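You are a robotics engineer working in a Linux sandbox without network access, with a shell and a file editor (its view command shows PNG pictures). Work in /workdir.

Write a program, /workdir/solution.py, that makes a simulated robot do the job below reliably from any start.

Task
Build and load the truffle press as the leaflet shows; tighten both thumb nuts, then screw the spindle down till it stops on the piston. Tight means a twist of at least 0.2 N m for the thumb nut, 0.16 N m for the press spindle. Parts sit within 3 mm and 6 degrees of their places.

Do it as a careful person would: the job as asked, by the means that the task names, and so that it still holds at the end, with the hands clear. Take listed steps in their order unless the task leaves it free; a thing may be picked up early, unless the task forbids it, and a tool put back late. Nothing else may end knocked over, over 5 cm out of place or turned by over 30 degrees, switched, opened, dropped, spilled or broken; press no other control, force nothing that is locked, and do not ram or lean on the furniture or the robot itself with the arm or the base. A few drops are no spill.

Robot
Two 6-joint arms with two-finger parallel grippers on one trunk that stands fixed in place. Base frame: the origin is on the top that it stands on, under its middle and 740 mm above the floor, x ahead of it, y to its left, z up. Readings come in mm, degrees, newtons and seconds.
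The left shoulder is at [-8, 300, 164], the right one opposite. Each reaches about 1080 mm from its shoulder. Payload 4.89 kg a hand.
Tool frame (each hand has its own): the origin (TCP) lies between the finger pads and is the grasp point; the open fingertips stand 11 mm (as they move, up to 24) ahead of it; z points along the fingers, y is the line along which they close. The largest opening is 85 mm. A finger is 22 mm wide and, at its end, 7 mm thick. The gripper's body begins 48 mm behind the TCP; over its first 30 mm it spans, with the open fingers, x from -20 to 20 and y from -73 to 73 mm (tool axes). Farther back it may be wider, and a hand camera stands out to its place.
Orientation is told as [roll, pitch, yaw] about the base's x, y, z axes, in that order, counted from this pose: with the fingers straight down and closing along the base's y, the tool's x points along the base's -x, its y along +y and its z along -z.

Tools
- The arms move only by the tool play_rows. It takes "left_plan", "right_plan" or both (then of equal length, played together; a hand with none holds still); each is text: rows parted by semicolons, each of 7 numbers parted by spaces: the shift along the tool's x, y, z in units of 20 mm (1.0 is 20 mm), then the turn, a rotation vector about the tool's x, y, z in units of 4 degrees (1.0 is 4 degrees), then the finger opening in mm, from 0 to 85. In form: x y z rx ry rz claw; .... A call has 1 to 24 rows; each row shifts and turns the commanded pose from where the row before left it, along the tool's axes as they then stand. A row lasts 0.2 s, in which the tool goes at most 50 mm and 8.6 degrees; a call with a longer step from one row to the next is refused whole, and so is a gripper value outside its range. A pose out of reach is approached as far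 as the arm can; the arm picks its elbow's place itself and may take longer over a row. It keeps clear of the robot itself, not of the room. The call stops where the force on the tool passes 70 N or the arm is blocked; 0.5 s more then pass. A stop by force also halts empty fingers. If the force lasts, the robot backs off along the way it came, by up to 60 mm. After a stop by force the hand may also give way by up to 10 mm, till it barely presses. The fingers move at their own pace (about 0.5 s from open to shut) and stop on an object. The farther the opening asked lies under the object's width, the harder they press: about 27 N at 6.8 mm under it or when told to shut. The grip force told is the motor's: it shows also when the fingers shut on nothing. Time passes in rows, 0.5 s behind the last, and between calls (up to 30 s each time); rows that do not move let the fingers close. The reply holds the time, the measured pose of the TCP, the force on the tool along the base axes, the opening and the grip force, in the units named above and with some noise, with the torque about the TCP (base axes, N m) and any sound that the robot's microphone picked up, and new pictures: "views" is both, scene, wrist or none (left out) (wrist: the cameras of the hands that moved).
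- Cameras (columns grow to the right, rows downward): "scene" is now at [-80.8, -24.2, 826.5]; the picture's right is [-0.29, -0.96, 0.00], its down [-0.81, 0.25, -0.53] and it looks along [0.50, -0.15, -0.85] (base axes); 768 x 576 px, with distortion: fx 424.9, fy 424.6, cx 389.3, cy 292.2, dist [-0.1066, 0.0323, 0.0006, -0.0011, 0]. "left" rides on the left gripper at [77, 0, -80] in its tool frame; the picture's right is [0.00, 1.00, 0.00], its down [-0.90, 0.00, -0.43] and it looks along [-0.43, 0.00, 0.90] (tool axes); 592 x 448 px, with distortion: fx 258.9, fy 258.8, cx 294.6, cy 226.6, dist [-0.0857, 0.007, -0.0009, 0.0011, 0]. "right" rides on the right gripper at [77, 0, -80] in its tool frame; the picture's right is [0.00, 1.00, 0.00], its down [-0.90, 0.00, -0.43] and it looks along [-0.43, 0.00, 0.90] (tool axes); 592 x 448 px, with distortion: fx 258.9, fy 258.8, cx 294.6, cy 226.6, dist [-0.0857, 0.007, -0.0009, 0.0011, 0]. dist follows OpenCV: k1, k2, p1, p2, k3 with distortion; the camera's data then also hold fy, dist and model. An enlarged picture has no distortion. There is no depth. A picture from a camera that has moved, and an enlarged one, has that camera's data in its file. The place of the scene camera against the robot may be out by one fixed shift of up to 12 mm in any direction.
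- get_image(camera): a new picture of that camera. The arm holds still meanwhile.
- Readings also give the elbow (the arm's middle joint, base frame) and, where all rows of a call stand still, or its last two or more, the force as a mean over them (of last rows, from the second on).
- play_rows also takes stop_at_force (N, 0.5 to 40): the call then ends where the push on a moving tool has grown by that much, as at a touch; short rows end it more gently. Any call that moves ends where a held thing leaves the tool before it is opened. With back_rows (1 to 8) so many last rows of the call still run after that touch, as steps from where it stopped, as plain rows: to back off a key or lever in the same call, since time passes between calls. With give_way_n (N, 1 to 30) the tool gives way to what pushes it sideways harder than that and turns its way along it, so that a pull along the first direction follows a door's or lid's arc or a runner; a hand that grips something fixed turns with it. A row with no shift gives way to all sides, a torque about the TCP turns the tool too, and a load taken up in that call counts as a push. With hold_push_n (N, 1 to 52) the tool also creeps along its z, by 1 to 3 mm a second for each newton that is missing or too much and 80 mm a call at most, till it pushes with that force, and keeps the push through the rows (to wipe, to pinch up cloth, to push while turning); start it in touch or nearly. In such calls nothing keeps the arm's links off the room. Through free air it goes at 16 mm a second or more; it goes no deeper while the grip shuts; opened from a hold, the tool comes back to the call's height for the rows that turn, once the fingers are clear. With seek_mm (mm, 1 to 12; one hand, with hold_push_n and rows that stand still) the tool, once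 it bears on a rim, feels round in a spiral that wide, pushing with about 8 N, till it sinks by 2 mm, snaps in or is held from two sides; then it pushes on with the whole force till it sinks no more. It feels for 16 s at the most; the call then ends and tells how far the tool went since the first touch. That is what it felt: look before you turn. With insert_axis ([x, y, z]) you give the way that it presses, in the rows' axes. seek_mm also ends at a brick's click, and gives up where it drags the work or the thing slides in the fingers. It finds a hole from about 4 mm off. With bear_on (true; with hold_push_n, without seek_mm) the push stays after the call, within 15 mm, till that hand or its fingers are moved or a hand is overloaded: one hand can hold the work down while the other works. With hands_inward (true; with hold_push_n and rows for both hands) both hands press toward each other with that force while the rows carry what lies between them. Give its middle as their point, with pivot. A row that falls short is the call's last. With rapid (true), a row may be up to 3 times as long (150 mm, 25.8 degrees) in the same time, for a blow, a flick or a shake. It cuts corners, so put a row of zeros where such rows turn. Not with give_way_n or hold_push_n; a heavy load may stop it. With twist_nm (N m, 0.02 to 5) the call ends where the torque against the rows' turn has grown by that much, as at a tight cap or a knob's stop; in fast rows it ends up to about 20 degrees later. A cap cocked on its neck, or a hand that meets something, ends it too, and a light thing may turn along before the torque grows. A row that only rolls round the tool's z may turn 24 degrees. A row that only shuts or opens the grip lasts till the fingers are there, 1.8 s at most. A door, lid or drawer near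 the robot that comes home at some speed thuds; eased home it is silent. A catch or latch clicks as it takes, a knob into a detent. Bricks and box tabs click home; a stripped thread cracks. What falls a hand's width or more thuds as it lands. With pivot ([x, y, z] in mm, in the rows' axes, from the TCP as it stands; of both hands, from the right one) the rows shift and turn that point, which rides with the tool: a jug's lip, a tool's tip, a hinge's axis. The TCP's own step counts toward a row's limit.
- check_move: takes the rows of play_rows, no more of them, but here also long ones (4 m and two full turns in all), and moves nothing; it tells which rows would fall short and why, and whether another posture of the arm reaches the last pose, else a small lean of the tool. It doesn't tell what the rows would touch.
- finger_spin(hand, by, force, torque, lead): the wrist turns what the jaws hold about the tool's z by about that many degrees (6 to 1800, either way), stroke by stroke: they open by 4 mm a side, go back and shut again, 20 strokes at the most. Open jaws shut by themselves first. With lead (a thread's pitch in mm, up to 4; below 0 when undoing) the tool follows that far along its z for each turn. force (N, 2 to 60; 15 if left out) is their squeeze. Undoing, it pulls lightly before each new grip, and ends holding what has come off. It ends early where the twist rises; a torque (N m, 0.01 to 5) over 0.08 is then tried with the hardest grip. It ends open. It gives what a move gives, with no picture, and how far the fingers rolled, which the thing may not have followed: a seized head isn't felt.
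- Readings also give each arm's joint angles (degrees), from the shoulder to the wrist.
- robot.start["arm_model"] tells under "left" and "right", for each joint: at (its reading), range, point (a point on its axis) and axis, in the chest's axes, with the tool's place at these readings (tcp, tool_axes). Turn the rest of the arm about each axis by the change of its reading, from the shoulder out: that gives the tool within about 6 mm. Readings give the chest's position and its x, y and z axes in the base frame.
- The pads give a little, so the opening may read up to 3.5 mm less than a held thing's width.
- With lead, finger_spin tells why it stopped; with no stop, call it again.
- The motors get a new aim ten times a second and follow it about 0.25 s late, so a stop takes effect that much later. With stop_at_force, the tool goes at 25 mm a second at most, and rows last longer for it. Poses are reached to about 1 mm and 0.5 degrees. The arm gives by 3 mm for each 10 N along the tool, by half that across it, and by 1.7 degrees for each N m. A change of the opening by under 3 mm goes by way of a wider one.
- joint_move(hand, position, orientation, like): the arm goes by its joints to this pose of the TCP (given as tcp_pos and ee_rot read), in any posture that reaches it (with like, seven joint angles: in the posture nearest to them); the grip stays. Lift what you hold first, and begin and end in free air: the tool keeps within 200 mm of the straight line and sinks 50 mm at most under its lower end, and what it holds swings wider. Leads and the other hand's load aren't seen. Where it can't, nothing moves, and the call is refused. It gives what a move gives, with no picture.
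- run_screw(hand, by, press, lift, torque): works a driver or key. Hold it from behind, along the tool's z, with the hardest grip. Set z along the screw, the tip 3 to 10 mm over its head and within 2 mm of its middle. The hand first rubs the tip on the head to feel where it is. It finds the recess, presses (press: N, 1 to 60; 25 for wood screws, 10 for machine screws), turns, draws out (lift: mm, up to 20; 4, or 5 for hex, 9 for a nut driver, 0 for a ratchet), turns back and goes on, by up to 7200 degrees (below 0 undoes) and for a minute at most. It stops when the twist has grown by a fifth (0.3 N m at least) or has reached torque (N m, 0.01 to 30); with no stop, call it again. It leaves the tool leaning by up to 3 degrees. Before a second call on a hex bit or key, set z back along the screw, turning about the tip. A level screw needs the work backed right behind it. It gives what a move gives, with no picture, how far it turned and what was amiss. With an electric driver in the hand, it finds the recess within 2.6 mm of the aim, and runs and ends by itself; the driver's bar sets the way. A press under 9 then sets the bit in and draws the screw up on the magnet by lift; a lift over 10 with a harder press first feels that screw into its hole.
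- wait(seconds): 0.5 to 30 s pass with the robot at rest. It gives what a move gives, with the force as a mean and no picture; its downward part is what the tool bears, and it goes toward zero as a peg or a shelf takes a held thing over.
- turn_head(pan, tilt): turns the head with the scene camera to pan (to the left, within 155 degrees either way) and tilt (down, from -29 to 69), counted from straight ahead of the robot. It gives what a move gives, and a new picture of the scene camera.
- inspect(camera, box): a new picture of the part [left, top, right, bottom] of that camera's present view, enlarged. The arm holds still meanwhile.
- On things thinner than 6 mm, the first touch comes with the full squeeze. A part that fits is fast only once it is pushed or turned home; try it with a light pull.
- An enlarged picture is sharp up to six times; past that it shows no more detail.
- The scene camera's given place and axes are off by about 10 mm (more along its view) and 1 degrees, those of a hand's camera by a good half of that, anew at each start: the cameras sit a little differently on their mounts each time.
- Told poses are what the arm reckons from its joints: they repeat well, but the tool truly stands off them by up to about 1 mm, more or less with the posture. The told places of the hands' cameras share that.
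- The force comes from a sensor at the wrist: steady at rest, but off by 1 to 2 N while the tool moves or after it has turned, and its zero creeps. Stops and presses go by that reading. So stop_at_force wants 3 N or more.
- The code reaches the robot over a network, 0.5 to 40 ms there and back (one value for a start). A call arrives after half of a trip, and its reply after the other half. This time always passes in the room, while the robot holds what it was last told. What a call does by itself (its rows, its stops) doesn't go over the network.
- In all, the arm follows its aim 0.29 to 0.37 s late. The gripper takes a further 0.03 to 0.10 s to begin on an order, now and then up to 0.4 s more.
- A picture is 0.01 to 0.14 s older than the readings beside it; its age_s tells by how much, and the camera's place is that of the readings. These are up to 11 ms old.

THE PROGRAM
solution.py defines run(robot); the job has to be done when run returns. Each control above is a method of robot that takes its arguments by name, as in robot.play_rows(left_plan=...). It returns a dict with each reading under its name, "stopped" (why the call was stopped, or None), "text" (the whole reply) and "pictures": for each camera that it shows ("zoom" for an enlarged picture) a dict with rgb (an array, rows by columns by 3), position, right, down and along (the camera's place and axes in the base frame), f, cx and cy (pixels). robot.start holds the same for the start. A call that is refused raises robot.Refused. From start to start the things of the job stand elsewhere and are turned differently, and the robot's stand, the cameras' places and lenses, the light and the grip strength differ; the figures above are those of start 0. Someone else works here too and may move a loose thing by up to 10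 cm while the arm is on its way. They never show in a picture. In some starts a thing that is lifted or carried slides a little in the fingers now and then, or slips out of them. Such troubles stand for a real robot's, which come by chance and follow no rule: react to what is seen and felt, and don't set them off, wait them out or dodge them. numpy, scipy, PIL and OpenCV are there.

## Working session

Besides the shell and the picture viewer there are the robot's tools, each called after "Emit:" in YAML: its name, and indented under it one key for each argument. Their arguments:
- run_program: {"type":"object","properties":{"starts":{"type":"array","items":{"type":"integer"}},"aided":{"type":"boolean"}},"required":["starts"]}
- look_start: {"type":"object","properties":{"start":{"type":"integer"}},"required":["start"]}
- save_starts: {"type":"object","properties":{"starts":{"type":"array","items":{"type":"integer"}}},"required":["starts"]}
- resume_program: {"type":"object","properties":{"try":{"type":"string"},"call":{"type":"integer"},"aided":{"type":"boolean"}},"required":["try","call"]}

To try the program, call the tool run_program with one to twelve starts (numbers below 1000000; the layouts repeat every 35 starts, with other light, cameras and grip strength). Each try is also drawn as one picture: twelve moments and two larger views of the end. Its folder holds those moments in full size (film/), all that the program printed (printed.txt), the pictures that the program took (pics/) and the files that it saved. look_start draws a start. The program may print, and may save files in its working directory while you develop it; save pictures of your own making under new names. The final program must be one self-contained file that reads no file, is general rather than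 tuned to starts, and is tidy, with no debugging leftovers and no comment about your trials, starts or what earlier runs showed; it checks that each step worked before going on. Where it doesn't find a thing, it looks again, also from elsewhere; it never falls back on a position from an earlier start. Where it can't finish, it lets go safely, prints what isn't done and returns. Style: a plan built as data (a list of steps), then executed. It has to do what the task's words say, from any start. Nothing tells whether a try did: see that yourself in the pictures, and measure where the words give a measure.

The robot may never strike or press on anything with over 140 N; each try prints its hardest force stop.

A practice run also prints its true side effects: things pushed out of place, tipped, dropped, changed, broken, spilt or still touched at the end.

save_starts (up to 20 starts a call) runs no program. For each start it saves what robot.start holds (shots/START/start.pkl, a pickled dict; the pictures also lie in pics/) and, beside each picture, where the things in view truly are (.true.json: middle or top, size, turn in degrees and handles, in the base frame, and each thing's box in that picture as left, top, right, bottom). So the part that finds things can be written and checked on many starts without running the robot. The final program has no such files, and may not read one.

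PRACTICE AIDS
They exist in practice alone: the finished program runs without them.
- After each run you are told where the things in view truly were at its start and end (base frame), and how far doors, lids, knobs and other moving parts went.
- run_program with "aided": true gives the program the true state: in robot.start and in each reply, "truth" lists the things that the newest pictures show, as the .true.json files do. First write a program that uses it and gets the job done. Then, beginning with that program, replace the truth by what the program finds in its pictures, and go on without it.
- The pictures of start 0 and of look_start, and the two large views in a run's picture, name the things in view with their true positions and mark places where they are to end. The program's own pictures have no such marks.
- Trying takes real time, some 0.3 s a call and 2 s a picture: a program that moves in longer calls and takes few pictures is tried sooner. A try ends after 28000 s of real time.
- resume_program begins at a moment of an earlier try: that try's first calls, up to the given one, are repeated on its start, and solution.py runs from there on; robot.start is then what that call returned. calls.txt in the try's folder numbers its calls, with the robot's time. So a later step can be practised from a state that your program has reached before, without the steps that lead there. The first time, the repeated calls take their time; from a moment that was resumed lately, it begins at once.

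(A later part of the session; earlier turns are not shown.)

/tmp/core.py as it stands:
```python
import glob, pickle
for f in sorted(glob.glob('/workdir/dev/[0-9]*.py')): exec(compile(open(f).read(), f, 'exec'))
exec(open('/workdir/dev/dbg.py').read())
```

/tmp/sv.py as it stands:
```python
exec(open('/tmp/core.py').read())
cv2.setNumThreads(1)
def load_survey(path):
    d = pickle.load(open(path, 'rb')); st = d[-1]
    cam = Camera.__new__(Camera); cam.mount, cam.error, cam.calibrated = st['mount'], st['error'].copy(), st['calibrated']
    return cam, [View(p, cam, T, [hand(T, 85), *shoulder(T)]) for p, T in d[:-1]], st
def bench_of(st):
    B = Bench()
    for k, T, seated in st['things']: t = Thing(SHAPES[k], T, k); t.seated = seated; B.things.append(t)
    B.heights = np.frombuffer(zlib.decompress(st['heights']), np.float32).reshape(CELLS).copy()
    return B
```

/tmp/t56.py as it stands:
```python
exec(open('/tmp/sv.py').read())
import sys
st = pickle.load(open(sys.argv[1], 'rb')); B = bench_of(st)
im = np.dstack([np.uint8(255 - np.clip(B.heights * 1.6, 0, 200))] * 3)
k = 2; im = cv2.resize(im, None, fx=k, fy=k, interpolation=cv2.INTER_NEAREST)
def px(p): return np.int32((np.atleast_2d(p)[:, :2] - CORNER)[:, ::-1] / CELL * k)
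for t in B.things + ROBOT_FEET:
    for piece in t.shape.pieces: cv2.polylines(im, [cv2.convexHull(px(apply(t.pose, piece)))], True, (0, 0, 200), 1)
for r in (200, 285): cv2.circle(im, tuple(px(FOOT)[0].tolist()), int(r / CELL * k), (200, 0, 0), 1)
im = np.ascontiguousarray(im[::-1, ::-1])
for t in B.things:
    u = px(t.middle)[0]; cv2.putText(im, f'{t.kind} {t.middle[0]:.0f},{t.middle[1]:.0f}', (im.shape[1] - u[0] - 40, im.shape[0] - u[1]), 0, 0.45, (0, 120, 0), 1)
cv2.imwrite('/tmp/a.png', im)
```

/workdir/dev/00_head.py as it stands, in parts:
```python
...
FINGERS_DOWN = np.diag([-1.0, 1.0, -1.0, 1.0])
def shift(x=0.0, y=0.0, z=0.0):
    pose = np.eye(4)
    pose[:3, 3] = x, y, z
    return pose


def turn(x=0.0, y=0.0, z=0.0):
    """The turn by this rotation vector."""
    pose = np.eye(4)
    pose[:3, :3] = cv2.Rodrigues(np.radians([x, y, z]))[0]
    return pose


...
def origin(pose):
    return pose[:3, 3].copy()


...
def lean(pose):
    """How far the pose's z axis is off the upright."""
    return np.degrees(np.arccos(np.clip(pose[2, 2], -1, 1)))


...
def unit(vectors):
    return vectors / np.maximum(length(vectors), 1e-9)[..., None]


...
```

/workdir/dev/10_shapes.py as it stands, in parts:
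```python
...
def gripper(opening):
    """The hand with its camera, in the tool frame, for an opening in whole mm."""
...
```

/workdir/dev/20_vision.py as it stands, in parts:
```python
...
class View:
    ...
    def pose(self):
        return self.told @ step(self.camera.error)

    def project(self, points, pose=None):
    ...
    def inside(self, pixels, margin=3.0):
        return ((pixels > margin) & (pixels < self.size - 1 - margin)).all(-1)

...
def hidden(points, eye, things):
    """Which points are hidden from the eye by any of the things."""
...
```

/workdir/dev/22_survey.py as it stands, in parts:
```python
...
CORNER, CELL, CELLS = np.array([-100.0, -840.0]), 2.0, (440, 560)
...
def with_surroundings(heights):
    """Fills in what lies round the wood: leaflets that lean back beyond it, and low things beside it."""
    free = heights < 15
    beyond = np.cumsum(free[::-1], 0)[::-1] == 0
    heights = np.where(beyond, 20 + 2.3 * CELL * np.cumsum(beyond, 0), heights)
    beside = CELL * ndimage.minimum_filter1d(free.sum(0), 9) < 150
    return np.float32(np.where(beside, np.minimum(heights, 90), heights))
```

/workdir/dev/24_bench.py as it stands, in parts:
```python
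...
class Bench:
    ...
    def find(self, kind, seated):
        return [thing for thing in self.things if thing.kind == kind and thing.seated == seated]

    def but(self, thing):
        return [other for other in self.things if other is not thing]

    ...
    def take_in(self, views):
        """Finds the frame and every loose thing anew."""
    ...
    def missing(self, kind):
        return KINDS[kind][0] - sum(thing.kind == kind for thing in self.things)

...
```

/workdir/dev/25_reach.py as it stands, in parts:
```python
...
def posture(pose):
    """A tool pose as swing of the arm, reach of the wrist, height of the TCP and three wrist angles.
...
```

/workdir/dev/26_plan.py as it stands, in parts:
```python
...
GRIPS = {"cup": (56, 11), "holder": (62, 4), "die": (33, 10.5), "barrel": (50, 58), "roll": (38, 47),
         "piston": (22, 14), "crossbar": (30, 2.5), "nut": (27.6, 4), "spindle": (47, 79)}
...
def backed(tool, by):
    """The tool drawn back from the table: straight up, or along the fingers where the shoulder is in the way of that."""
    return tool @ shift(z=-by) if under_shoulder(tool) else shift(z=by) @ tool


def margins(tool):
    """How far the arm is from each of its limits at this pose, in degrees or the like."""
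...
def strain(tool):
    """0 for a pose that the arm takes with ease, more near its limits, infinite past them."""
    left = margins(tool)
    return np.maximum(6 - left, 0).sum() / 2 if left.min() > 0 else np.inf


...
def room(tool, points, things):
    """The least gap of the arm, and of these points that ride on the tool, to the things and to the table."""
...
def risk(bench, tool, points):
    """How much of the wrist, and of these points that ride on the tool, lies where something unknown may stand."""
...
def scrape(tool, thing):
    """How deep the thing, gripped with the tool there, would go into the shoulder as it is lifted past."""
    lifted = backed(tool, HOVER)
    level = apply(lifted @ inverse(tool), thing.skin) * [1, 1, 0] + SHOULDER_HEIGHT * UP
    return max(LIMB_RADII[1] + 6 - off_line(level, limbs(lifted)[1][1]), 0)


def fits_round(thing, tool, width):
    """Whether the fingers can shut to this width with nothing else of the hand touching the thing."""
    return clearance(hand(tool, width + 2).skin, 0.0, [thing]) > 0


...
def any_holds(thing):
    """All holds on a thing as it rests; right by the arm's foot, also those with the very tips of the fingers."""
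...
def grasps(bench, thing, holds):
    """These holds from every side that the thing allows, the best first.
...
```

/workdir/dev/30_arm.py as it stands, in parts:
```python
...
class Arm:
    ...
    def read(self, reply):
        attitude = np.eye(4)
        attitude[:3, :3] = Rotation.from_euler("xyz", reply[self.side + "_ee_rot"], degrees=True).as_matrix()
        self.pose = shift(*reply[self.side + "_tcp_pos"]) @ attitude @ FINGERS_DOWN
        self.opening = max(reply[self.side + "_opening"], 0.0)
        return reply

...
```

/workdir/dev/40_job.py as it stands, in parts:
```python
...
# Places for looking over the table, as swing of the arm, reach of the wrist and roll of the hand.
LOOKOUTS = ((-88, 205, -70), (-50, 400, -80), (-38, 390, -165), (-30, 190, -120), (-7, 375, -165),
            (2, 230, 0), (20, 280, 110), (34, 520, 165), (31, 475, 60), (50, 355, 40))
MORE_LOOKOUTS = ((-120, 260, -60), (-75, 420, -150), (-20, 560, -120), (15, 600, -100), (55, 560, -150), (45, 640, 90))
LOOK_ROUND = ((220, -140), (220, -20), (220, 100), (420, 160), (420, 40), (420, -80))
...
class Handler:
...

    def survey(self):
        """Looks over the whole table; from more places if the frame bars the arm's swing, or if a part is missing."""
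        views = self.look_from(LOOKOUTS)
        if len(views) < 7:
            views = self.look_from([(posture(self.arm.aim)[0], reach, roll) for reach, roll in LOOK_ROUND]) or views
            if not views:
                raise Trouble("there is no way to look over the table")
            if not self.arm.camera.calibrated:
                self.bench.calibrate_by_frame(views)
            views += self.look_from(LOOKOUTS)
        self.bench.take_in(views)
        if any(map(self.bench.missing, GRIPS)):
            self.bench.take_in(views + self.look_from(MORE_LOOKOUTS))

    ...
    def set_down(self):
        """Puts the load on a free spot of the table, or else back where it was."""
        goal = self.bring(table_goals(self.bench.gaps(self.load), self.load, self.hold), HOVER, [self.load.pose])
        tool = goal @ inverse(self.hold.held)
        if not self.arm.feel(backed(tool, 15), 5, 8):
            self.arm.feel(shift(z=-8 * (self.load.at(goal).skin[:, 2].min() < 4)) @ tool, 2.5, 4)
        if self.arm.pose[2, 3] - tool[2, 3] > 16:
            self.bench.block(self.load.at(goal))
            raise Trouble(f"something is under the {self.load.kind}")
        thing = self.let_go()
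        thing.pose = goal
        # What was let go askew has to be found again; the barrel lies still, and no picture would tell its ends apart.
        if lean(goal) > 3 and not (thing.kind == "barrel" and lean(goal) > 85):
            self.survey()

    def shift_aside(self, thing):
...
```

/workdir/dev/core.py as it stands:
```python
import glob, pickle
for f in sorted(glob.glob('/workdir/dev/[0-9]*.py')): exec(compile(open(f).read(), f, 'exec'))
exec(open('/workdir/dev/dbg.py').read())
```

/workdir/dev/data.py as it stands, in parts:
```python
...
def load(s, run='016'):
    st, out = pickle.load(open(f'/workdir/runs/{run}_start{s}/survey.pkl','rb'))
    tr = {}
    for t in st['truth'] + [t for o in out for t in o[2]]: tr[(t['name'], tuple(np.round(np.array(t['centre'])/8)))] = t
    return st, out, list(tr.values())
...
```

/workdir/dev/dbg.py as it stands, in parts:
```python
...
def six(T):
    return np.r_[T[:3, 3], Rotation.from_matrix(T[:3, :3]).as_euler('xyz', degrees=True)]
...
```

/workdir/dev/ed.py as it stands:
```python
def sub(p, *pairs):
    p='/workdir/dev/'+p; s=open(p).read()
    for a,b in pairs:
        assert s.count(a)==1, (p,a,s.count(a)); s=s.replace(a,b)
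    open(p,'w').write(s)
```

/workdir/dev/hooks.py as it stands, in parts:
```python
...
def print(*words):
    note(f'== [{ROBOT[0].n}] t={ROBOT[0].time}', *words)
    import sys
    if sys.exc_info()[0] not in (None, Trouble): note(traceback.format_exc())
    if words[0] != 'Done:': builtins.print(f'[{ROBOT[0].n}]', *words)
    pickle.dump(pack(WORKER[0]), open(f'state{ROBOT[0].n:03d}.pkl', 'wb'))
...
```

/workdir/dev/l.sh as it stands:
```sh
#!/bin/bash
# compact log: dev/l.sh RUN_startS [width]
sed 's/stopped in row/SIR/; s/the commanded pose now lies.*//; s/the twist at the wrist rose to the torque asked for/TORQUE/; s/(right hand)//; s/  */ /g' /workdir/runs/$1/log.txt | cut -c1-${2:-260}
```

```bash
cd /workdir; grep 'SURVEY' runs/036_start29/log.txt | sed 's/cam \[[^]]*\]//' | grep -o 'SURVEY\[[0-9]*\]\|stand \[[^]]*\]' | tr '\n' ' '; echo; grep 'FIT.*stand' runs/036_start29/log.txt | head; dev/l.sh 036_start25 200 | grep -B14 -A6 "^== \[86\]" | sed 's/M\[[-0-9. ]*\]//'; ls runs/036_start27/*.pkl | head -14 | tr '\n' ' '; python3 /tmp/t56.py runs/036_start27/state179.pkl
```

```text
SURVEY[34] stand [ 526 -616   20] SURVEY[195] stand [ 526 -616   20] 
 [71] 145.2 play_r7 [390.2 -454.2 92.0] [0.2 0.7 119.6] F[0.1 0.1 -0.7]  o66.7 g0.1 
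 FIT[72] cup s0.97 d[-0.48 0.24 0.91 0.03 -0.04 -0. ] at [ 389.5 -455.66 16.91 0.03 -0.04 89.91] 
== [72] t=145.2 Done: catch cup in the ring
 [74] 158.2 play_r4 [390.8 -455.3 211.9] [0.1 0.5 119.6] F[0.2 0.4 -0.8]  o66.7 g0.1 
 [75] 163.7 play_r24 [306.7 -440.3 212.0] [-16.4 8.5 -71.5] F[-3.7 -1.3 -2.8]  o84.9 g0.1 
 [76] 168.9 play_r23 [256.8 -431.8 89.0] [-0.1 -30.3 172.3] F[-4.1 -2.7 -3.9]  o84.9 g0.0 
 FIT[78] holder s0.93 d[-0.05 0.96 0. 0. 0. 0.1 ] at [ 217.56 -428.36 0. 0. 0. 172.27] 
 FIT[78] holder s0.51 d[-0.08 -0.96 0. 0. 0. -0.1 ] at [ 217.6 -428.36 18. 180. 0. 172.28] 
 [80] 171.3 play_r4 [231.2 -429.5 42.6] [-0.1 -30.3 172.3] F[-4.4 -2.9 -3.5]  o84.9 g0.0 
 [81] 173.3 play_r7 {'stop_at_force': 6} [220.1 -427.8 24.8] [-0.1 -30.3 172.3] F[0.5 0.5 0.0]  o84.9 g0.1 
 [82] 175.4 play_r2 [220.2 -427.8 24.9] [-0.2 -30.3 172.4] F[0.2 0.0 0.2]  o62.1 g30.7 
 [83] 178.0 play_r10 [257.0 -432.7 89.4] [-0.2 -30.3 172.4] F[-0.1 0.6 -2.0]  o62.1 g31.0 
 [85] 183.8 play_r23 [170.7 -138.4 99.7] [0.2 -29.8 -100.1] F[-0.1 0.6 -0.4]  o62.1 g31.2 
 [86] 187.3 play_r14 {'stop_at_force': 8} [170.8 -136.9 44.0] [0.1 -29.9 -100.0] F[0.9 0.9 5.6]  o0.0 g25.6 SIR 14 : TOUCH; 
== [86] t=187.3 Trouble: something is under the holder
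 [88] 190.0 play_r10 [171.0 -137.9 117.1] [0.1 -30.0 -100.0] F[0.4 0.0 -1.0]  o0.0 g25.1 
 [90] 192.3 play_r7 [169.7 -137.7 328.5] [0.2 -29.8 -100.0] F[0.9 -0.1 -0.5]  o0.0 g24.6 
 [91] 196.9 play_r20 [184.5 -62.6 328.0] [0.1 -0.1 9.7] F[2.1 0.7 1.5]  o85.1 g0.1 
 [94] 200.3 play_r13 [397.8 -61.1 329.8] [0.0 0.1 -29.0] F[0.4 1.3 0.8]  o85.1 g0.0 
 [97] 205.1 play_r20 [415.7 -18.6 329.7] [0.1 -0.1 -131.2] F[-1.0 0.2 -0.3]  o85.1 g0.1 
 [100] 208.5 play_r13 [276.6 -198.5 329.1] [-0.1 0.1 -90.0] F[-0.2 1.6 0.1]  o85.1 g0.2 
runs/036_start27/fits.pkl runs/036_start27/state003.pkl runs/036_start27/state034.pkl runs/036_start27/state055.pkl runs/036_start27/state077.pkl runs/036_start27/state100.pkl runs/036_start27/state122.pkl runs/036_start27/state141.pkl runs/036_start27/state179.pkl runs/036_start27/state213.pkl runs/036_start27/state244.pkl runs/036_start27/state300.pkl runs/036_start27/state357.pkl runs/036_start27/state414.pkl 
```

View /tmp/a.png

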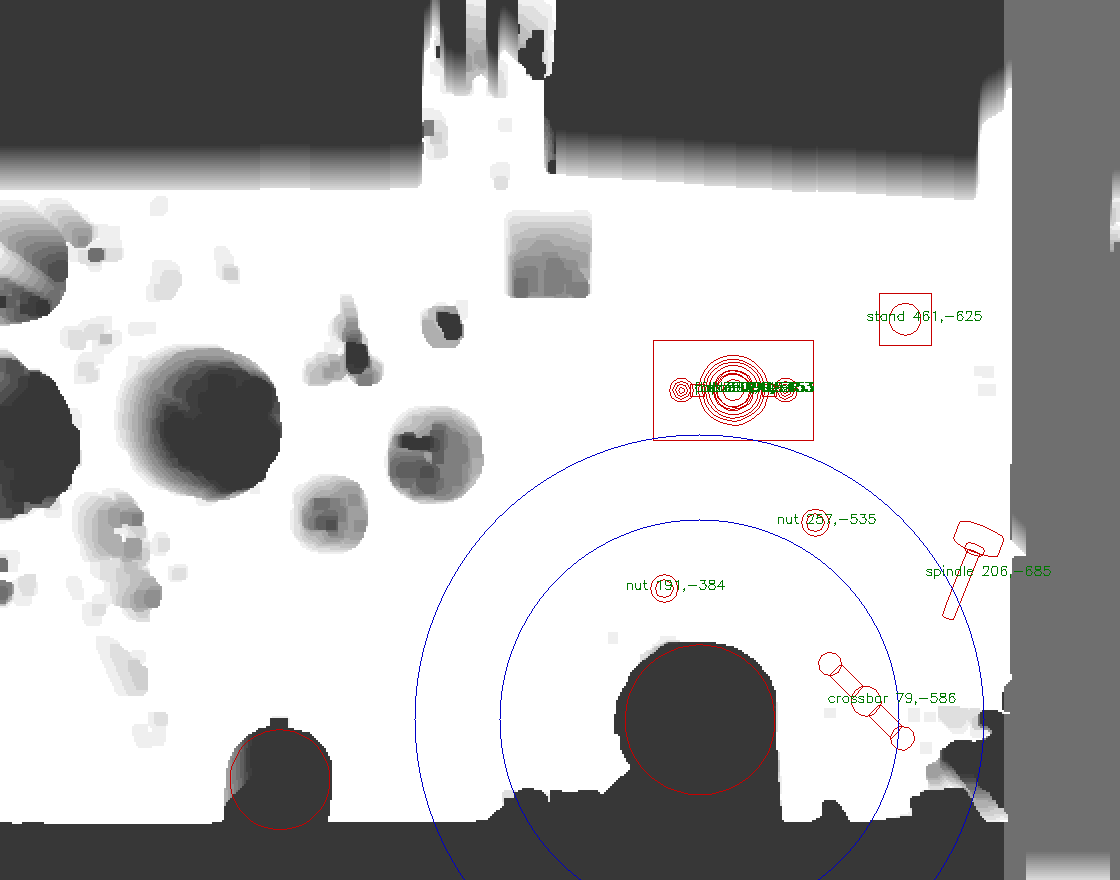

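```bash
cd /workdir; dev/l.sh 036_start27 260 | grep -B12 "^== \[179\] t=[0-9.]* Trouble" | sed 's/M\[[-0-9. ]*\]//' | tail -12; grep -c . runs/036_start27/calls.txt; sed -n '160,181p' runs/036_start27/calls.txt | cut -c1-120; cat > /tmp/t87.py <<'E'
exec(open('/tmp/sv.py').read())
B = bench_of(pickle.load(open('runs/036_start27/state179.pkl','rb')))
th = B.find('crossbar', False)[0]
G = grasps(B, th, any_holds(th)); print(len(G))
for g in G[:10]: print(f'{g.cost:.1f}', g.hold.width, g.opening, six(g.tool), np.round(posture(g.tool)), f'{strain(g.tool):.1f} {scrape(g.tool, th):.1f}', risk(B, g.tool, gripper(round(g.opening)).skin))
rows=[]
for (x, hold), spin in itertools.product(any_holds(th), range(0,360,10)):
    tool = th.pose @ shift(x) @ turn(z=spin) @ inverse(hold.held)
    if not fits_round(th, tool, hold.width): continue
    m = np.min([margins(backed(tool,b)) for b in (0,37,75)],0); skin=gripper(round(hold.width+11)).skin
    rows.append((m.min(), m.argmin(), x, spin, round(lean(tool@FINGERS_DOWN)), room(tool, skin, B.but(th)), risk(B, tool, skin), np.round(posture(tool))))
for r in sorted(rows, key=lambda r:-r[0])[:16]: print(np.round(r[:7],1), r[7])
E
python3 /tmp/t87.py
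```

```text
 FIT[170] barrel s0.98 d[ 0.01 -0.19 0. 0. 0. 0. ] at [ 389.86 -453.43 64. 0. 0. 90.09] 
 [171] 329.2 play_r2 [390.6 -453.6 243.2] [-0.7 -0.5 89.8] F[-0.8 -2.4 -7.4]  o21.6 g39.8 
 [172] 332.5 play_r13 {'stop_at_force': 10} [391.0 -453.7 184.9] [-0.6 -0.5 89.8] F[0.1 0.5 -0.2]  o21.6 g39.5 
 [173] 334.0 play_r4 [390.3 -451.9 184.5] [-0.3 -0.1 89.8] F[-0.1 0.0 0.1]  o21.6 g39.9 
 [174] 335.5 play_r4 [390.3 -453.7 184.2] [-0.6 -0.5 89.8] F[-0.4 0.3 0.4]  o21.6 g39.6 
 [175] 337.0 play_r4 [390.3 -452.5 185.1] [-0.6 -0.5 89.8] F[0.3 -0.1 0.3]  o21.6 g39.5 
 [176] 339.8 play_r11 {'stop_at_force': 8} [390.4 -452.9 171.3] [-0.6 -0.5 89.8] F[0.5 -0.2 0.7]  o21.6 g39.9 SIR 11 : TOUCH; 
 [177] 341.1 play_r2 [390.4 -452.9 171.2] [-0.6 -0.5 89.8] F[0.2 0.2 0.0]  o32.0 g0.1 
 [178] 343.2 play_r7 [390.5 -452.8 216.0] [-0.6 -0.5 89.8] F[-0.1 0.9 -1.5]  o32.0 g0.0 
 FIT[179] piston s0.87 d[ 0.52 -0.07 1. 0.21 -1.31 0. ] at [ 389.93 -452.91 135. 0.21 -1.31 90.09] 
== [179] t=343.2 Done: piston on the roll
== [179] t=343.2 Trouble: the hand can't get at the crossbar
648
160 310.1 s inspect
161 310.3 s check_move
162 311.8 s play_rows
163 313.7 s play_rows
164 315.0 s play_rows
165 315.7 s check_move
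166 321.2 s play_rows
167 326.7 s play_rows
168 327.6 s play_rows
169 327.6 s inspect
170 327.9 s inspect
171 329.2 s play_rows
172 332.5 s play_rows
173 334.0 s play_rows
174 335.5 s play_rows
175 337.0 s play_rows
176 339.8 s play_rows
177 341.1 s play_rows
178 343.2 s play_rows
179 343.2 s inspect
180 354.5 s check_move
181 357.2 s play_rows
0
[ 20.   10.  -52.  100.   50.   26.5 676.2] [-130.  361.   26.   50.   94.   -3.]
[ 20.   10.  -52.  100.   60.   14.  506.9] [-130.  389.   24.   60.   94.   -2.]
[ 20.   10.  -52.  100.   70.   -0.3 411.8] [-130.  410.   26.   70.   94.   -1.]
[ 19.6   8.    0.  110.   60.   13.  492.2] [-123.  349.   23.   60.   96.   -4.]
[ 19.5  10.  -52.  110.   50.   26.5 523.1] [-125.  369.   26.   50.   97.   -6.]
[ 19.4  10.  -52.  110.   60.   14.  392.6] [-124.  398.   24.   60.   98.   -4.]
[ 19.3  10.  -52.  110.   70.   -0.3 328.6] [-124.  419.   26.   70.   98.   -3.]
[ 19.2   8.  -52.   90.   70.   -0.3 527.8] [-136.  398.   26.   70.   90.   -0.]
[ 18.9   8.  -52.   90.   60.   14.  707.9] [-136.  377.   24.   60.   90.   -0.]
[ 18.7  10.  -52.  120.   70.   -0.3 279.1] [-118.  425.   26.   70.  102.   -4.]
[ 18.4   8.  -52.   90.   50.   26.5 841.1] [-136.  350.   26.   50.   90.   -0.]
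[ 16.4   8.    0.  100.   60.   13.  666.6] [-129.  337.   23.   60.   93.   -2.]
[ 16.4   8.  -52.  100.   40.   30.  763.1] [-131.  327.   27.   40.   93.   -4.]
[ 16.2   8.    0.  120.   50.   26.9 400.2] [-118.  330.   26.   49.   99.   -8.]
[ 15.1   8.  -52.   80.   70.   -0.3 770.5] [-142.  382.   26.   70.   87.    1.]
[ 15.    8.  -52.   80.   60.   14.  893.6] [-142.  362.   24.   60.   87.    2.]
```

```bash
cd /workdir; cat >> /tmp/t87.py <<'E'
print()
for r in sorted([r for r in rows if r[0]>0], key=lambda r:r[6])[:16]: print(np.round(r[:7],1), r[7])
cam, views, st = load_survey('runs/036_start27/survey296.pkl' if 0 else sorted(__import__('glob').glob('runs/036_start27/survey2[6-9]*.pkl'))[-1])
ims=[cv2.resize(v.rgb, None, fx=0.8, fy=0.8, interpolation=cv2.INTER_AREA) for v in views if v.inside(v.project(np.array([20,-660,0.])))][:6]
ims += [ims[0]*0]*(-len(ims)%3)
cv2.imwrite('/tmp/a.png', np.vstack([np.hstack(ims[i:i+3]) for i in range(0,len(ims),3)])[...,::-1])
E
python3 /tmp/t87.py | tail -16
```

```text
[  0.1  10.   52.  240.   70.  -35.2   0. ] [-40. 269.  26.  58. 140. -25.]
[  0.8   0.    0.  290.   20.   30.   79.7] [-128.  202.   28.   20.   94.  169.]
[  0.7   8.    0.  110.   30.   30.  211.7] [-126.  248.   27.   30.   95.   -9.]
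[ 18.7  10.  -52.  120.   70.   -0.3 279.1] [-118.  425.   26.   70.  102.   -4.]
[  2.    8.   52.  110.   50.   26.5 306.2] [-121.  277.   26.   50.   94.   -4.]
[ 19.3  10.  -52.  110.   70.   -0.3 328.6] [-124.  419.   26.   70.   98.   -3.]
[  4.    8.  -52.  100.   20.   30.  338.5] [-133.  245.   28.   20.   92.   -7.]
[  7.    8.    0.  110.   40.   30.  386.5] [-124.  287.   27.   40.   96.   -7.]
[ 19.4  10.  -52.  110.   60.   14.  392.6] [-124.  398.   24.   60.   98.   -4.]
[ 16.2   8.    0.  120.   50.   26.9 400.2] [-118.  330.   26.   49.   99.   -8.]
[ 20.   10.  -52.  100.   70.   -0.3 411.8] [-130.  410.   26.   70.   94.   -1.]
[ 13.5   8.    0.  110.   50.   26.9 479.1] [-123.  322.   26.   50.   96.   -5.]
[  1.8   8.  -52.   90.   20.   30.  480.4] [-136.  238.   28.   20.   90.   -0.]
[ 19.6   8.    0.  110.   60.   13.  492.2] [-123.  349.   23.   60.   96.   -4.]
[ 20.   10.  -52.  100.   60.   14.  506.9] [-130.  389.   24.   60.   94.   -2.]
[ 10.1   8.  -52.  100.   30.   30.  518.6] [-132.  287.   28.   30.   93.   -5.]
```

View /tmp/a.png

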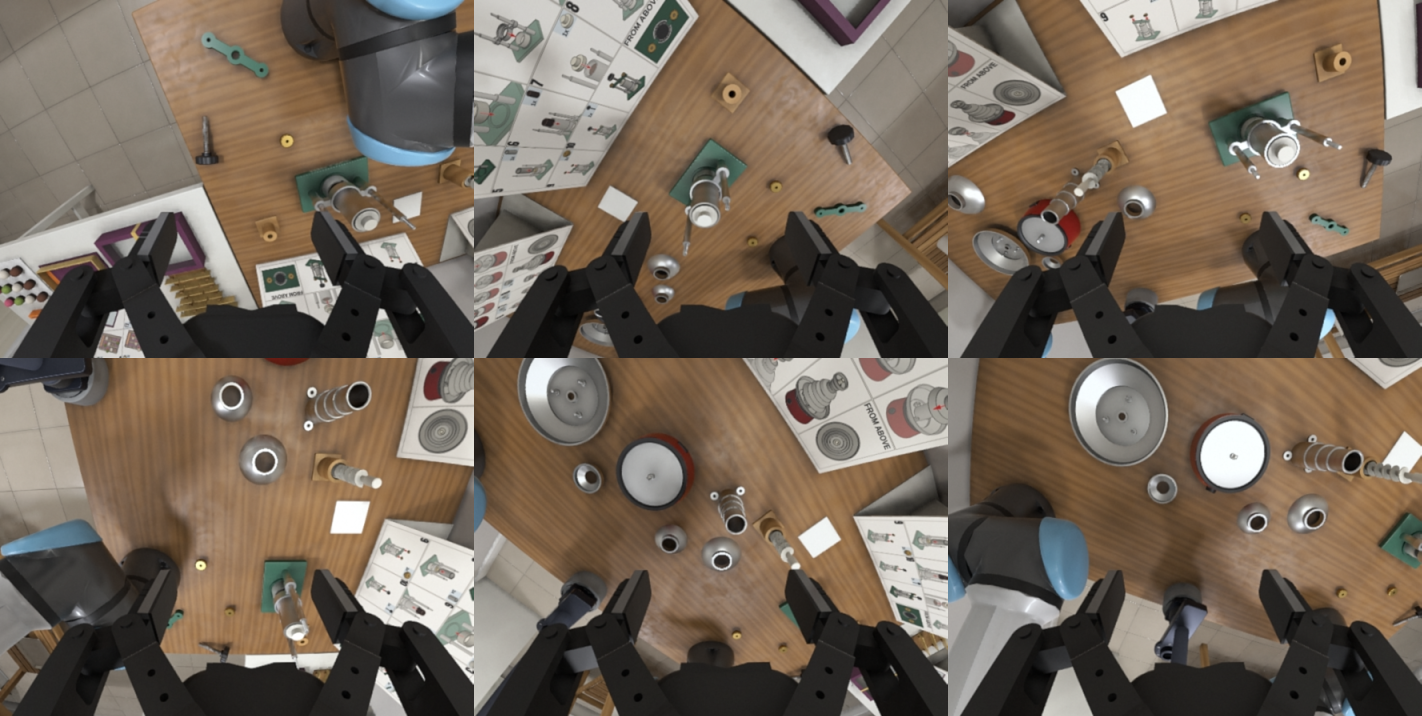

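```bash
cd /workdir; cat > /tmp/t88.py <<'E'
exec(open('/tmp/sv.py').read())
import glob
ims=[]
box=np.array([[-130,-560,0],[-130,-880,0],[180,-880,0],[180,-740,0.]]); box=np.vstack([np.linspace(a,b,10) for a,b in zip(box,box[1:])])
for f in sorted(glob.glob('runs/03[3-6]_*/survey034.pkl'))[-20:]:
    cam, views, st = load_survey(f); p=np.array([-50,-750,0.])
    v=max(views, key=lambda v: unit(p-origin(v.pose))@v.pose[:3,2] - hidden(p[None], origin(v.pose), v.in_the_way)[0]); im=v.rgb.copy()
    cv2.polylines(im,[np.int32(v.project(box))],False,(255,0,255),1); cv2.putText(im,f.split('/')[1],(5,440),0,0.8,(255,255,0),2)
    ims.append(cv2.resize(im,None,fx=0.52,fy=0.52,interpolation=cv2.INTER_AREA))
ims += [ims[0]*0]*(-len(ims)%5)
cv2.imwrite('/tmp/a.png', np.vstack([np.hstack(ims[i:i+5]) for i in range(0,len(ims),5)])[...,::-1])
E
python3 /tmp/t88.py
```

```text
(no output)
```

View /tmp/a.png

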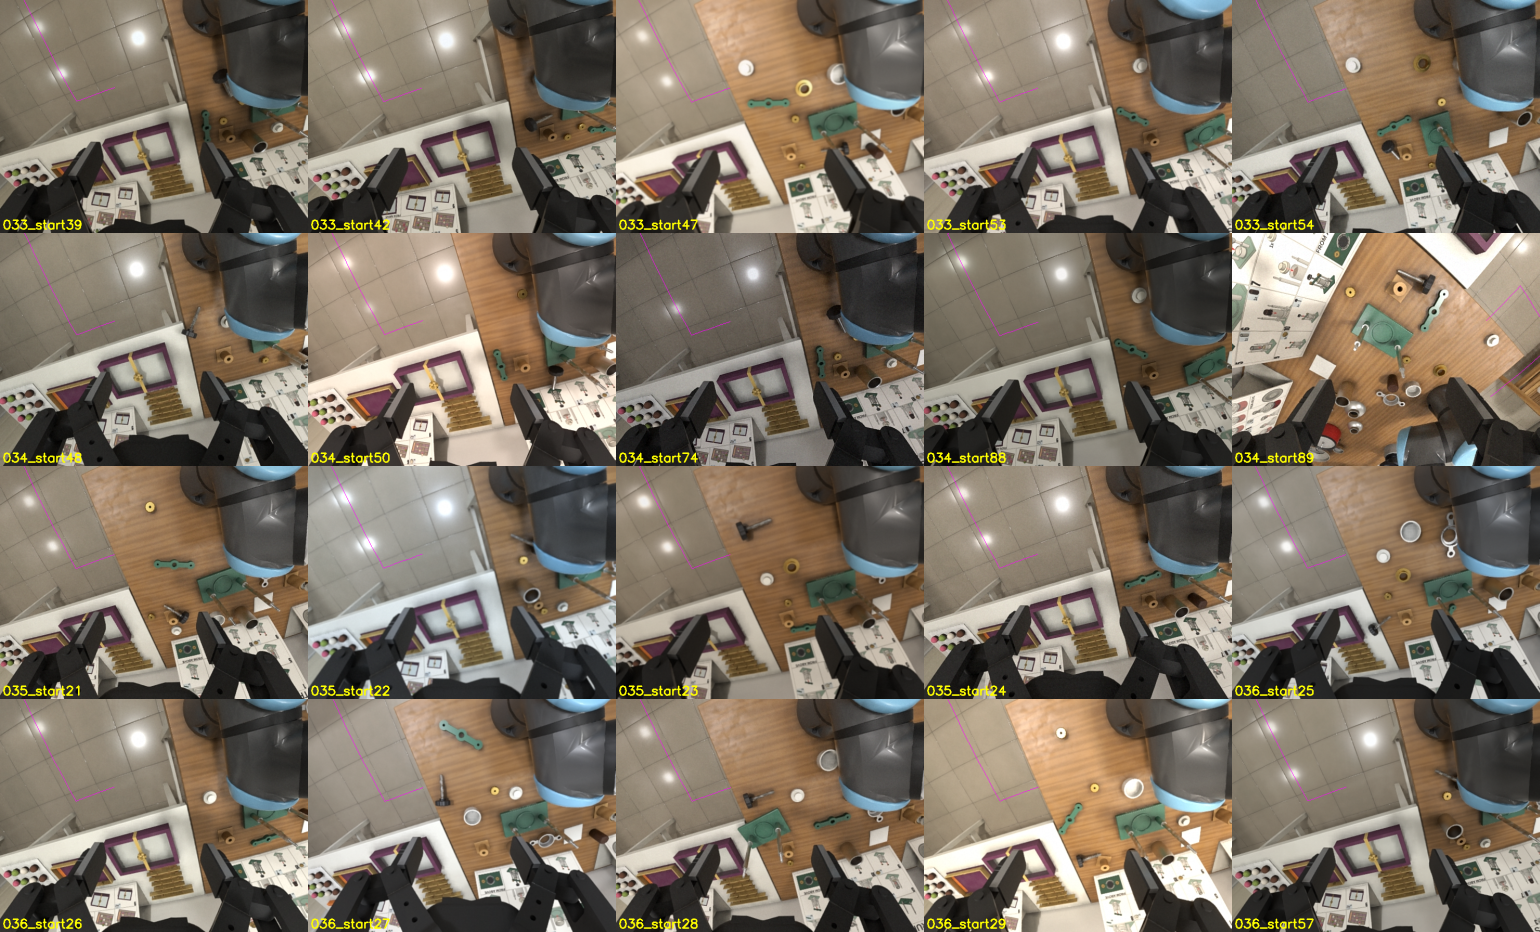

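```bash
cd /workdir; cat > /tmp/ed8.py <<'E'
exec(open('/workdir/dev/ed.py').read())
sub('22_survey.py',
('''    """Fills in what lies round the wood: leaflets that lean back beyond it, and low things beside it."""
    free = heights < 15
''','''    """Fills in what lies round the wood: leaflets that lean back beyond it, low things beside it, nothing behind it."""
    free, x = heights < 15, CORNER[0] + CELL * np.arange(CELLS[0])[:, None]
'''),
('''    return np.float32(np.where(beside, np.minimum(heights, 90), heights))
''','''    behind = (np.cumsum(free, 0) == 0) & (x < 0) | beside & (x < 180)
    return np.float32(np.minimum(heights, np.select([behind, beside], [20, 90], np.inf)))
'''))
sub('40_job.py',
('''    def survey(self):
        """Looks over the whole table; from more places if the frame bars the arm's swing, or if a part is missing."""
''','''    def survey(self, thorough=False):
        """Looks over the whole table; from more places if the frame bars the arm's swing, or if a part is missing."""
'''),
('''        self.bench.take_in(views)
        if any(map(self.bench.missing, GRIPS)):
''','''        if not thorough:
            self.bench.take_in(views)
        if thorough or any(map(self.bench.missing, GRIPS)):
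'''),
('''                    self.survey()
                return action''','''                    self.survey(thorough=failures > 1)
                return action'''))
E
python3 /tmp/ed8.py; cat > /tmp/t89.py <<'E'
exec(open('/tmp/sv.py').read())
import glob
for f in ('runs/036_start27/survey213.pkl', sorted(glob.glob('runs/036_start27/survey2[6-9]*.pkl'))[-1]):
    cam, views, st = load_survey(f); B = bench_of(st); B.take_in(views); print(len(views), [(t.kind, np.round(t.middle)) for t in B.loose_parts])
    th = B.find('crossbar', False)[0]
    G = grasps(B, th, any_holds(th)); print(len(G))
    for g in G[:5]: print(f'{g.cost:.1f}', g.hold.width, g.opening, six(g.tool), np.round(posture(g.tool)), f'{strain(g.tool):.1f} {scrape(g.tool, th):.1f}', risk(B, g.tool, gripper(round(g.opening)).skin))
    st['heights']=zlib.compress(B.heights.tobytes()); pickle.dump(st, open(f'/tmp/st{len(views)}.pkl','wb'))
E
python3 /tmp/t89.py; python3 /tmp/t56.py /tmp/st10.pkl; cp /tmp/a.png /tmp/b.png;  python3 /tmp/t56.py /tmp/st16.pkl; python3 -c "
import cv2, numpy as np
a,b=cv2.imread('/tmp/b.png'),cv2.imread('/tmp/a.png'); cv2.imwrite('/tmp/a.png', np.hstack([a[400:,500:],b[400:,500:]]))"
```

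```text
10 [('crossbar', array([  79., -586.,    7.])), ('nut', array([ 257., -535.,    8.])), ('nut', array([ 192., -384.,    8.])), ('spindle', array([ 205., -686.,   16.]))]
16
46.4 30.0 52.0 [  68.56 -590.68   22.93  180.    -60.     24.33] [-151.  285.   23.   60.   86.    3.] 2.1 24.4 8.377185187996918
48.7 30.0 41.0 [  68.56 -590.68   22.93  180.    -60.     24.33] [-151.  285.   23.   60.   86.    3.] 2.1 24.4 7.7011413377801
54.9 30.0 52.0 [  69.55 -592.44   22.93 -180.    -60.     34.33] [-143.  305.   23.   60.   88.    1.] 0.0 5.2 27.985538731987425
58.2 30.0 41.0 [  69.55 -592.44   22.93 -180.    -60.     34.33] [-143.  305.   23.   60.   88.    1.] 0.0 5.2 28.13907513117961
79.4 30.0 52.0 [  70.72 -591.64   25.98  180.    -50.     34.33] [-143.  280.   26.   50.   88.    2.] 3.0 12.2 37.25469291938527
16 [('crossbar', array([  79., -586.,    7.])), ('nut', array([ 257., -535.,    8.])), ('nut', array([ 192., -384.,    8.])), ('spindle', array([ 204., -688.,   17.]))]
68
14.8 30.0 52.0 [  78.65 -586.95   27.85 -180.     20.   -115.64] [-128.  202.   28.   20.   94.  169.] 4.8 5.7 0.0
25.2 30.0 52.0 [  77.09 -590.19   27.32  180.    -30.     64.36] [-126.  248.   27.   30.   95.   -9.] 4.7 0.0 12.0
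28.2 30.0 41.0 [  77.09 -590.19   27.32  180.    -30.     64.36] [-126.  248.   27.   30.   95.   -9.] 4.7 0.0 12.0
33.0 30.0 52.0 [  76.42 -595.66   25.98 -180.    -50.     74.36] [-118.  330.   26.   49.   99.   -8.] 0.0 0.0 18.877175842182567
34.7 30.0 52.0 [  68.61 -590.64   22.93  180.    -60.     24.36] [-151.  285.   23.   60.   86.    3.] 2.1 24.4 0.20139600717839007
```

View /tmp/a.png

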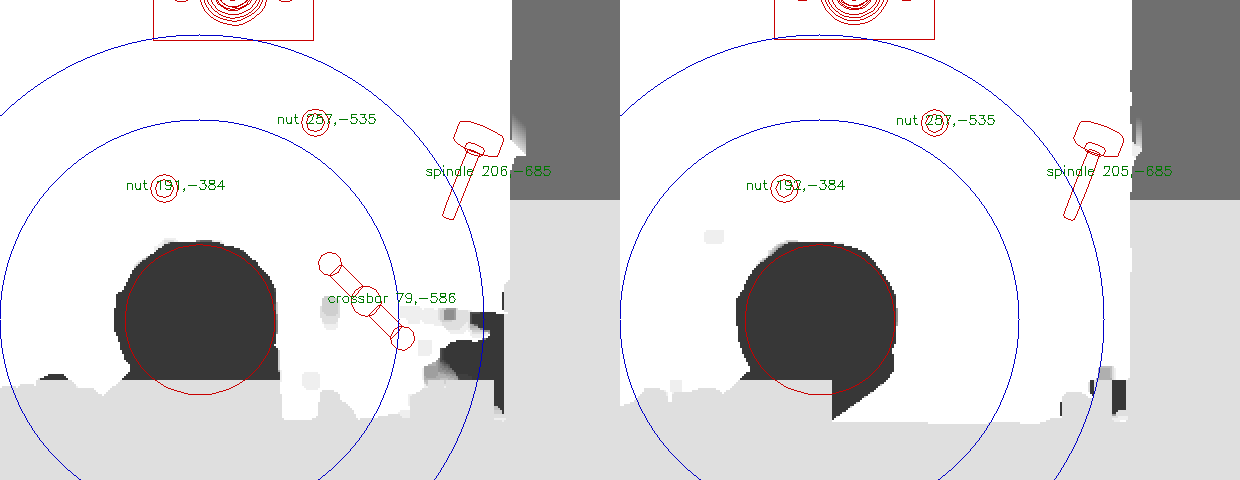

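```bash
cd /workdir; cat > /tmp/ed9.py <<'E'
exec(open('/workdir/dev/ed.py').read())
sub('22_survey.py',
('''    behind = (np.cumsum(free, 0) == 0) & (x < 0) | beside & (x < 180)
''','''    behind = x < np.where(beside, 180, 10)
'''))
sub('40_job.py',
('''LOOKOUTS = ((-88, 205, -70), (-50, 400, -80), (-38, 390, -165), (-30, 190, -120), (-7, 375, -165),
            (2, 230, 0), (20, 280, 110), (34, 520, 165), (31, 475, 60), (50, 355, 40))
MORE_LOOKOUTS = ((-120, 260, -60), (-75, 420, -150),''','''LOOKOUTS = ((-120, 260, -60), (-88, 205, -70), (-50, 400, -80), (-38, 390, -165), (-30, 190, -120), (-7, 375, -165),
            (2, 230, 0), (20, 280, 110), (34, 520, 165), (31, 475, 60), (50, 355, 40))
MORE_LOOKOUTS = ((-75, 420, -150),'''),
('if len(views) < 7:','if len(views) < 8:'))
E
python3 /tmp/ed9.py; cat > /tmp/t90.py <<'E'
exec(open('/tmp/sv.py').read())
import glob
cam, views, st = load_survey(sorted(glob.glob('runs/036_start27/survey2[6-9]*.pkl'))[-1]); print([round(posture(v.in_the_way[0].pose)[0]) for v in views])
views = views[:10] + [v for v in views[10:] if posture(v.in_the_way[0].pose)[0] < -110]
B = bench_of(st); B.take_in(views); print(len(views), [(t.kind, np.round(t.middle)) for t in B.loose_parts])
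th = B.find('crossbar', False)[0]
G = grasps(B, th, any_holds(th)); print(len(G))
for g in G[:5]: print(f'{g.cost:.1f}', g.hold.width, g.opening, six(g.tool), np.round(posture(g.tool)), f'{strain(g.tool):.1f} {scrape(g.tool, th):.1f}', risk(B, g.tool, gripper(round(g.opening)).skin))
E
python3 /tmp/t90.py; sed -n '/def look_from/,/def measure(/p' dev/40_job.py
```

```text
[-88, -50, -38, -30, -7, 2, 20, 34, 31, 50, 45, 55, 15, -20, -75, -120]
11 [('crossbar', array([  79., -586.,    7.])), ('nut', array([ 192., -384.,    8.])), ('nut', array([ 257., -536.,    8.])), ('spindle', array([ 205., -685.,   16.]))]
50
6.7 30.0 52.0 [  76.09 -591.97   27.46  180.    -40.     64.25] [-124.  287.   27.   40.   96.   -7.] 0.0 0.0 0.3434199514839722
7.3 30.0 52.0 [  71.72 -593.01   25.98  180.    -50.     44.25] [-136.  297.   26.   50.   90.   -0.] 0.0 0.0 0.22287473593133728
8.5 30.0 52.0 [  75.08 -591.37   27.46 -180.    -40.     54.25] [-130.  276.   27.   40.   93.   -3.] 1.5 0.0 0.5226199515138827
9.6 30.0 52.0 [  76.92 -590.24   27.32  180.    -30.     64.25] [-126.  248.   27.   30.   95.   -9.] 4.7 0.0 0.0
11.0 30.0 52.0 [  72.24 -595.32   22.93  180.    -60.     54.25] [-129.  337.   23.   60.   93.   -2.] 0.0 0.0 1.5483106926943628
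    def look_from(self, lookouts):
        """Pictures from those of the lookouts that the arm can get to, beginning at the nearer end."""
        return [self.arm.look() for swing, reach, roll in lookouts[::1 if posture(self.arm.aim)[0] < 0 else -1]
                if self.travel(tool_pose([swing, reach, LOOKOUT_HEIGHT, 0, 90, roll]), 85)]

    def survey(self, thorough=False):
        """Looks over the whole table; from more places if the frame bars the arm's swing, or if a part is missing."""
        views = self.look_from(LOOKOUTS)
        if len(views) < 8:
            views = self.look_from([(posture(self.arm.aim)[0], reach, roll) for reach, roll in LOOK_ROUND]) or views
            if not views:
                raise Trouble("there is no way to look over the table")
            if not self.arm.camera.calibrated:
                self.bench.calibrate_by_frame(views)
            views += self.look_from(LOOKOUTS)
        if not thorough:
            self.bench.take_in(views)
        if thorough or any(map(self.bench.missing, GRIPS)):
            self.bench.take_in(views + self.look_from(MORE_LOOKOUTS))

    def measure(self, thing, leeways, others, about=None, either_way_up=False):
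```

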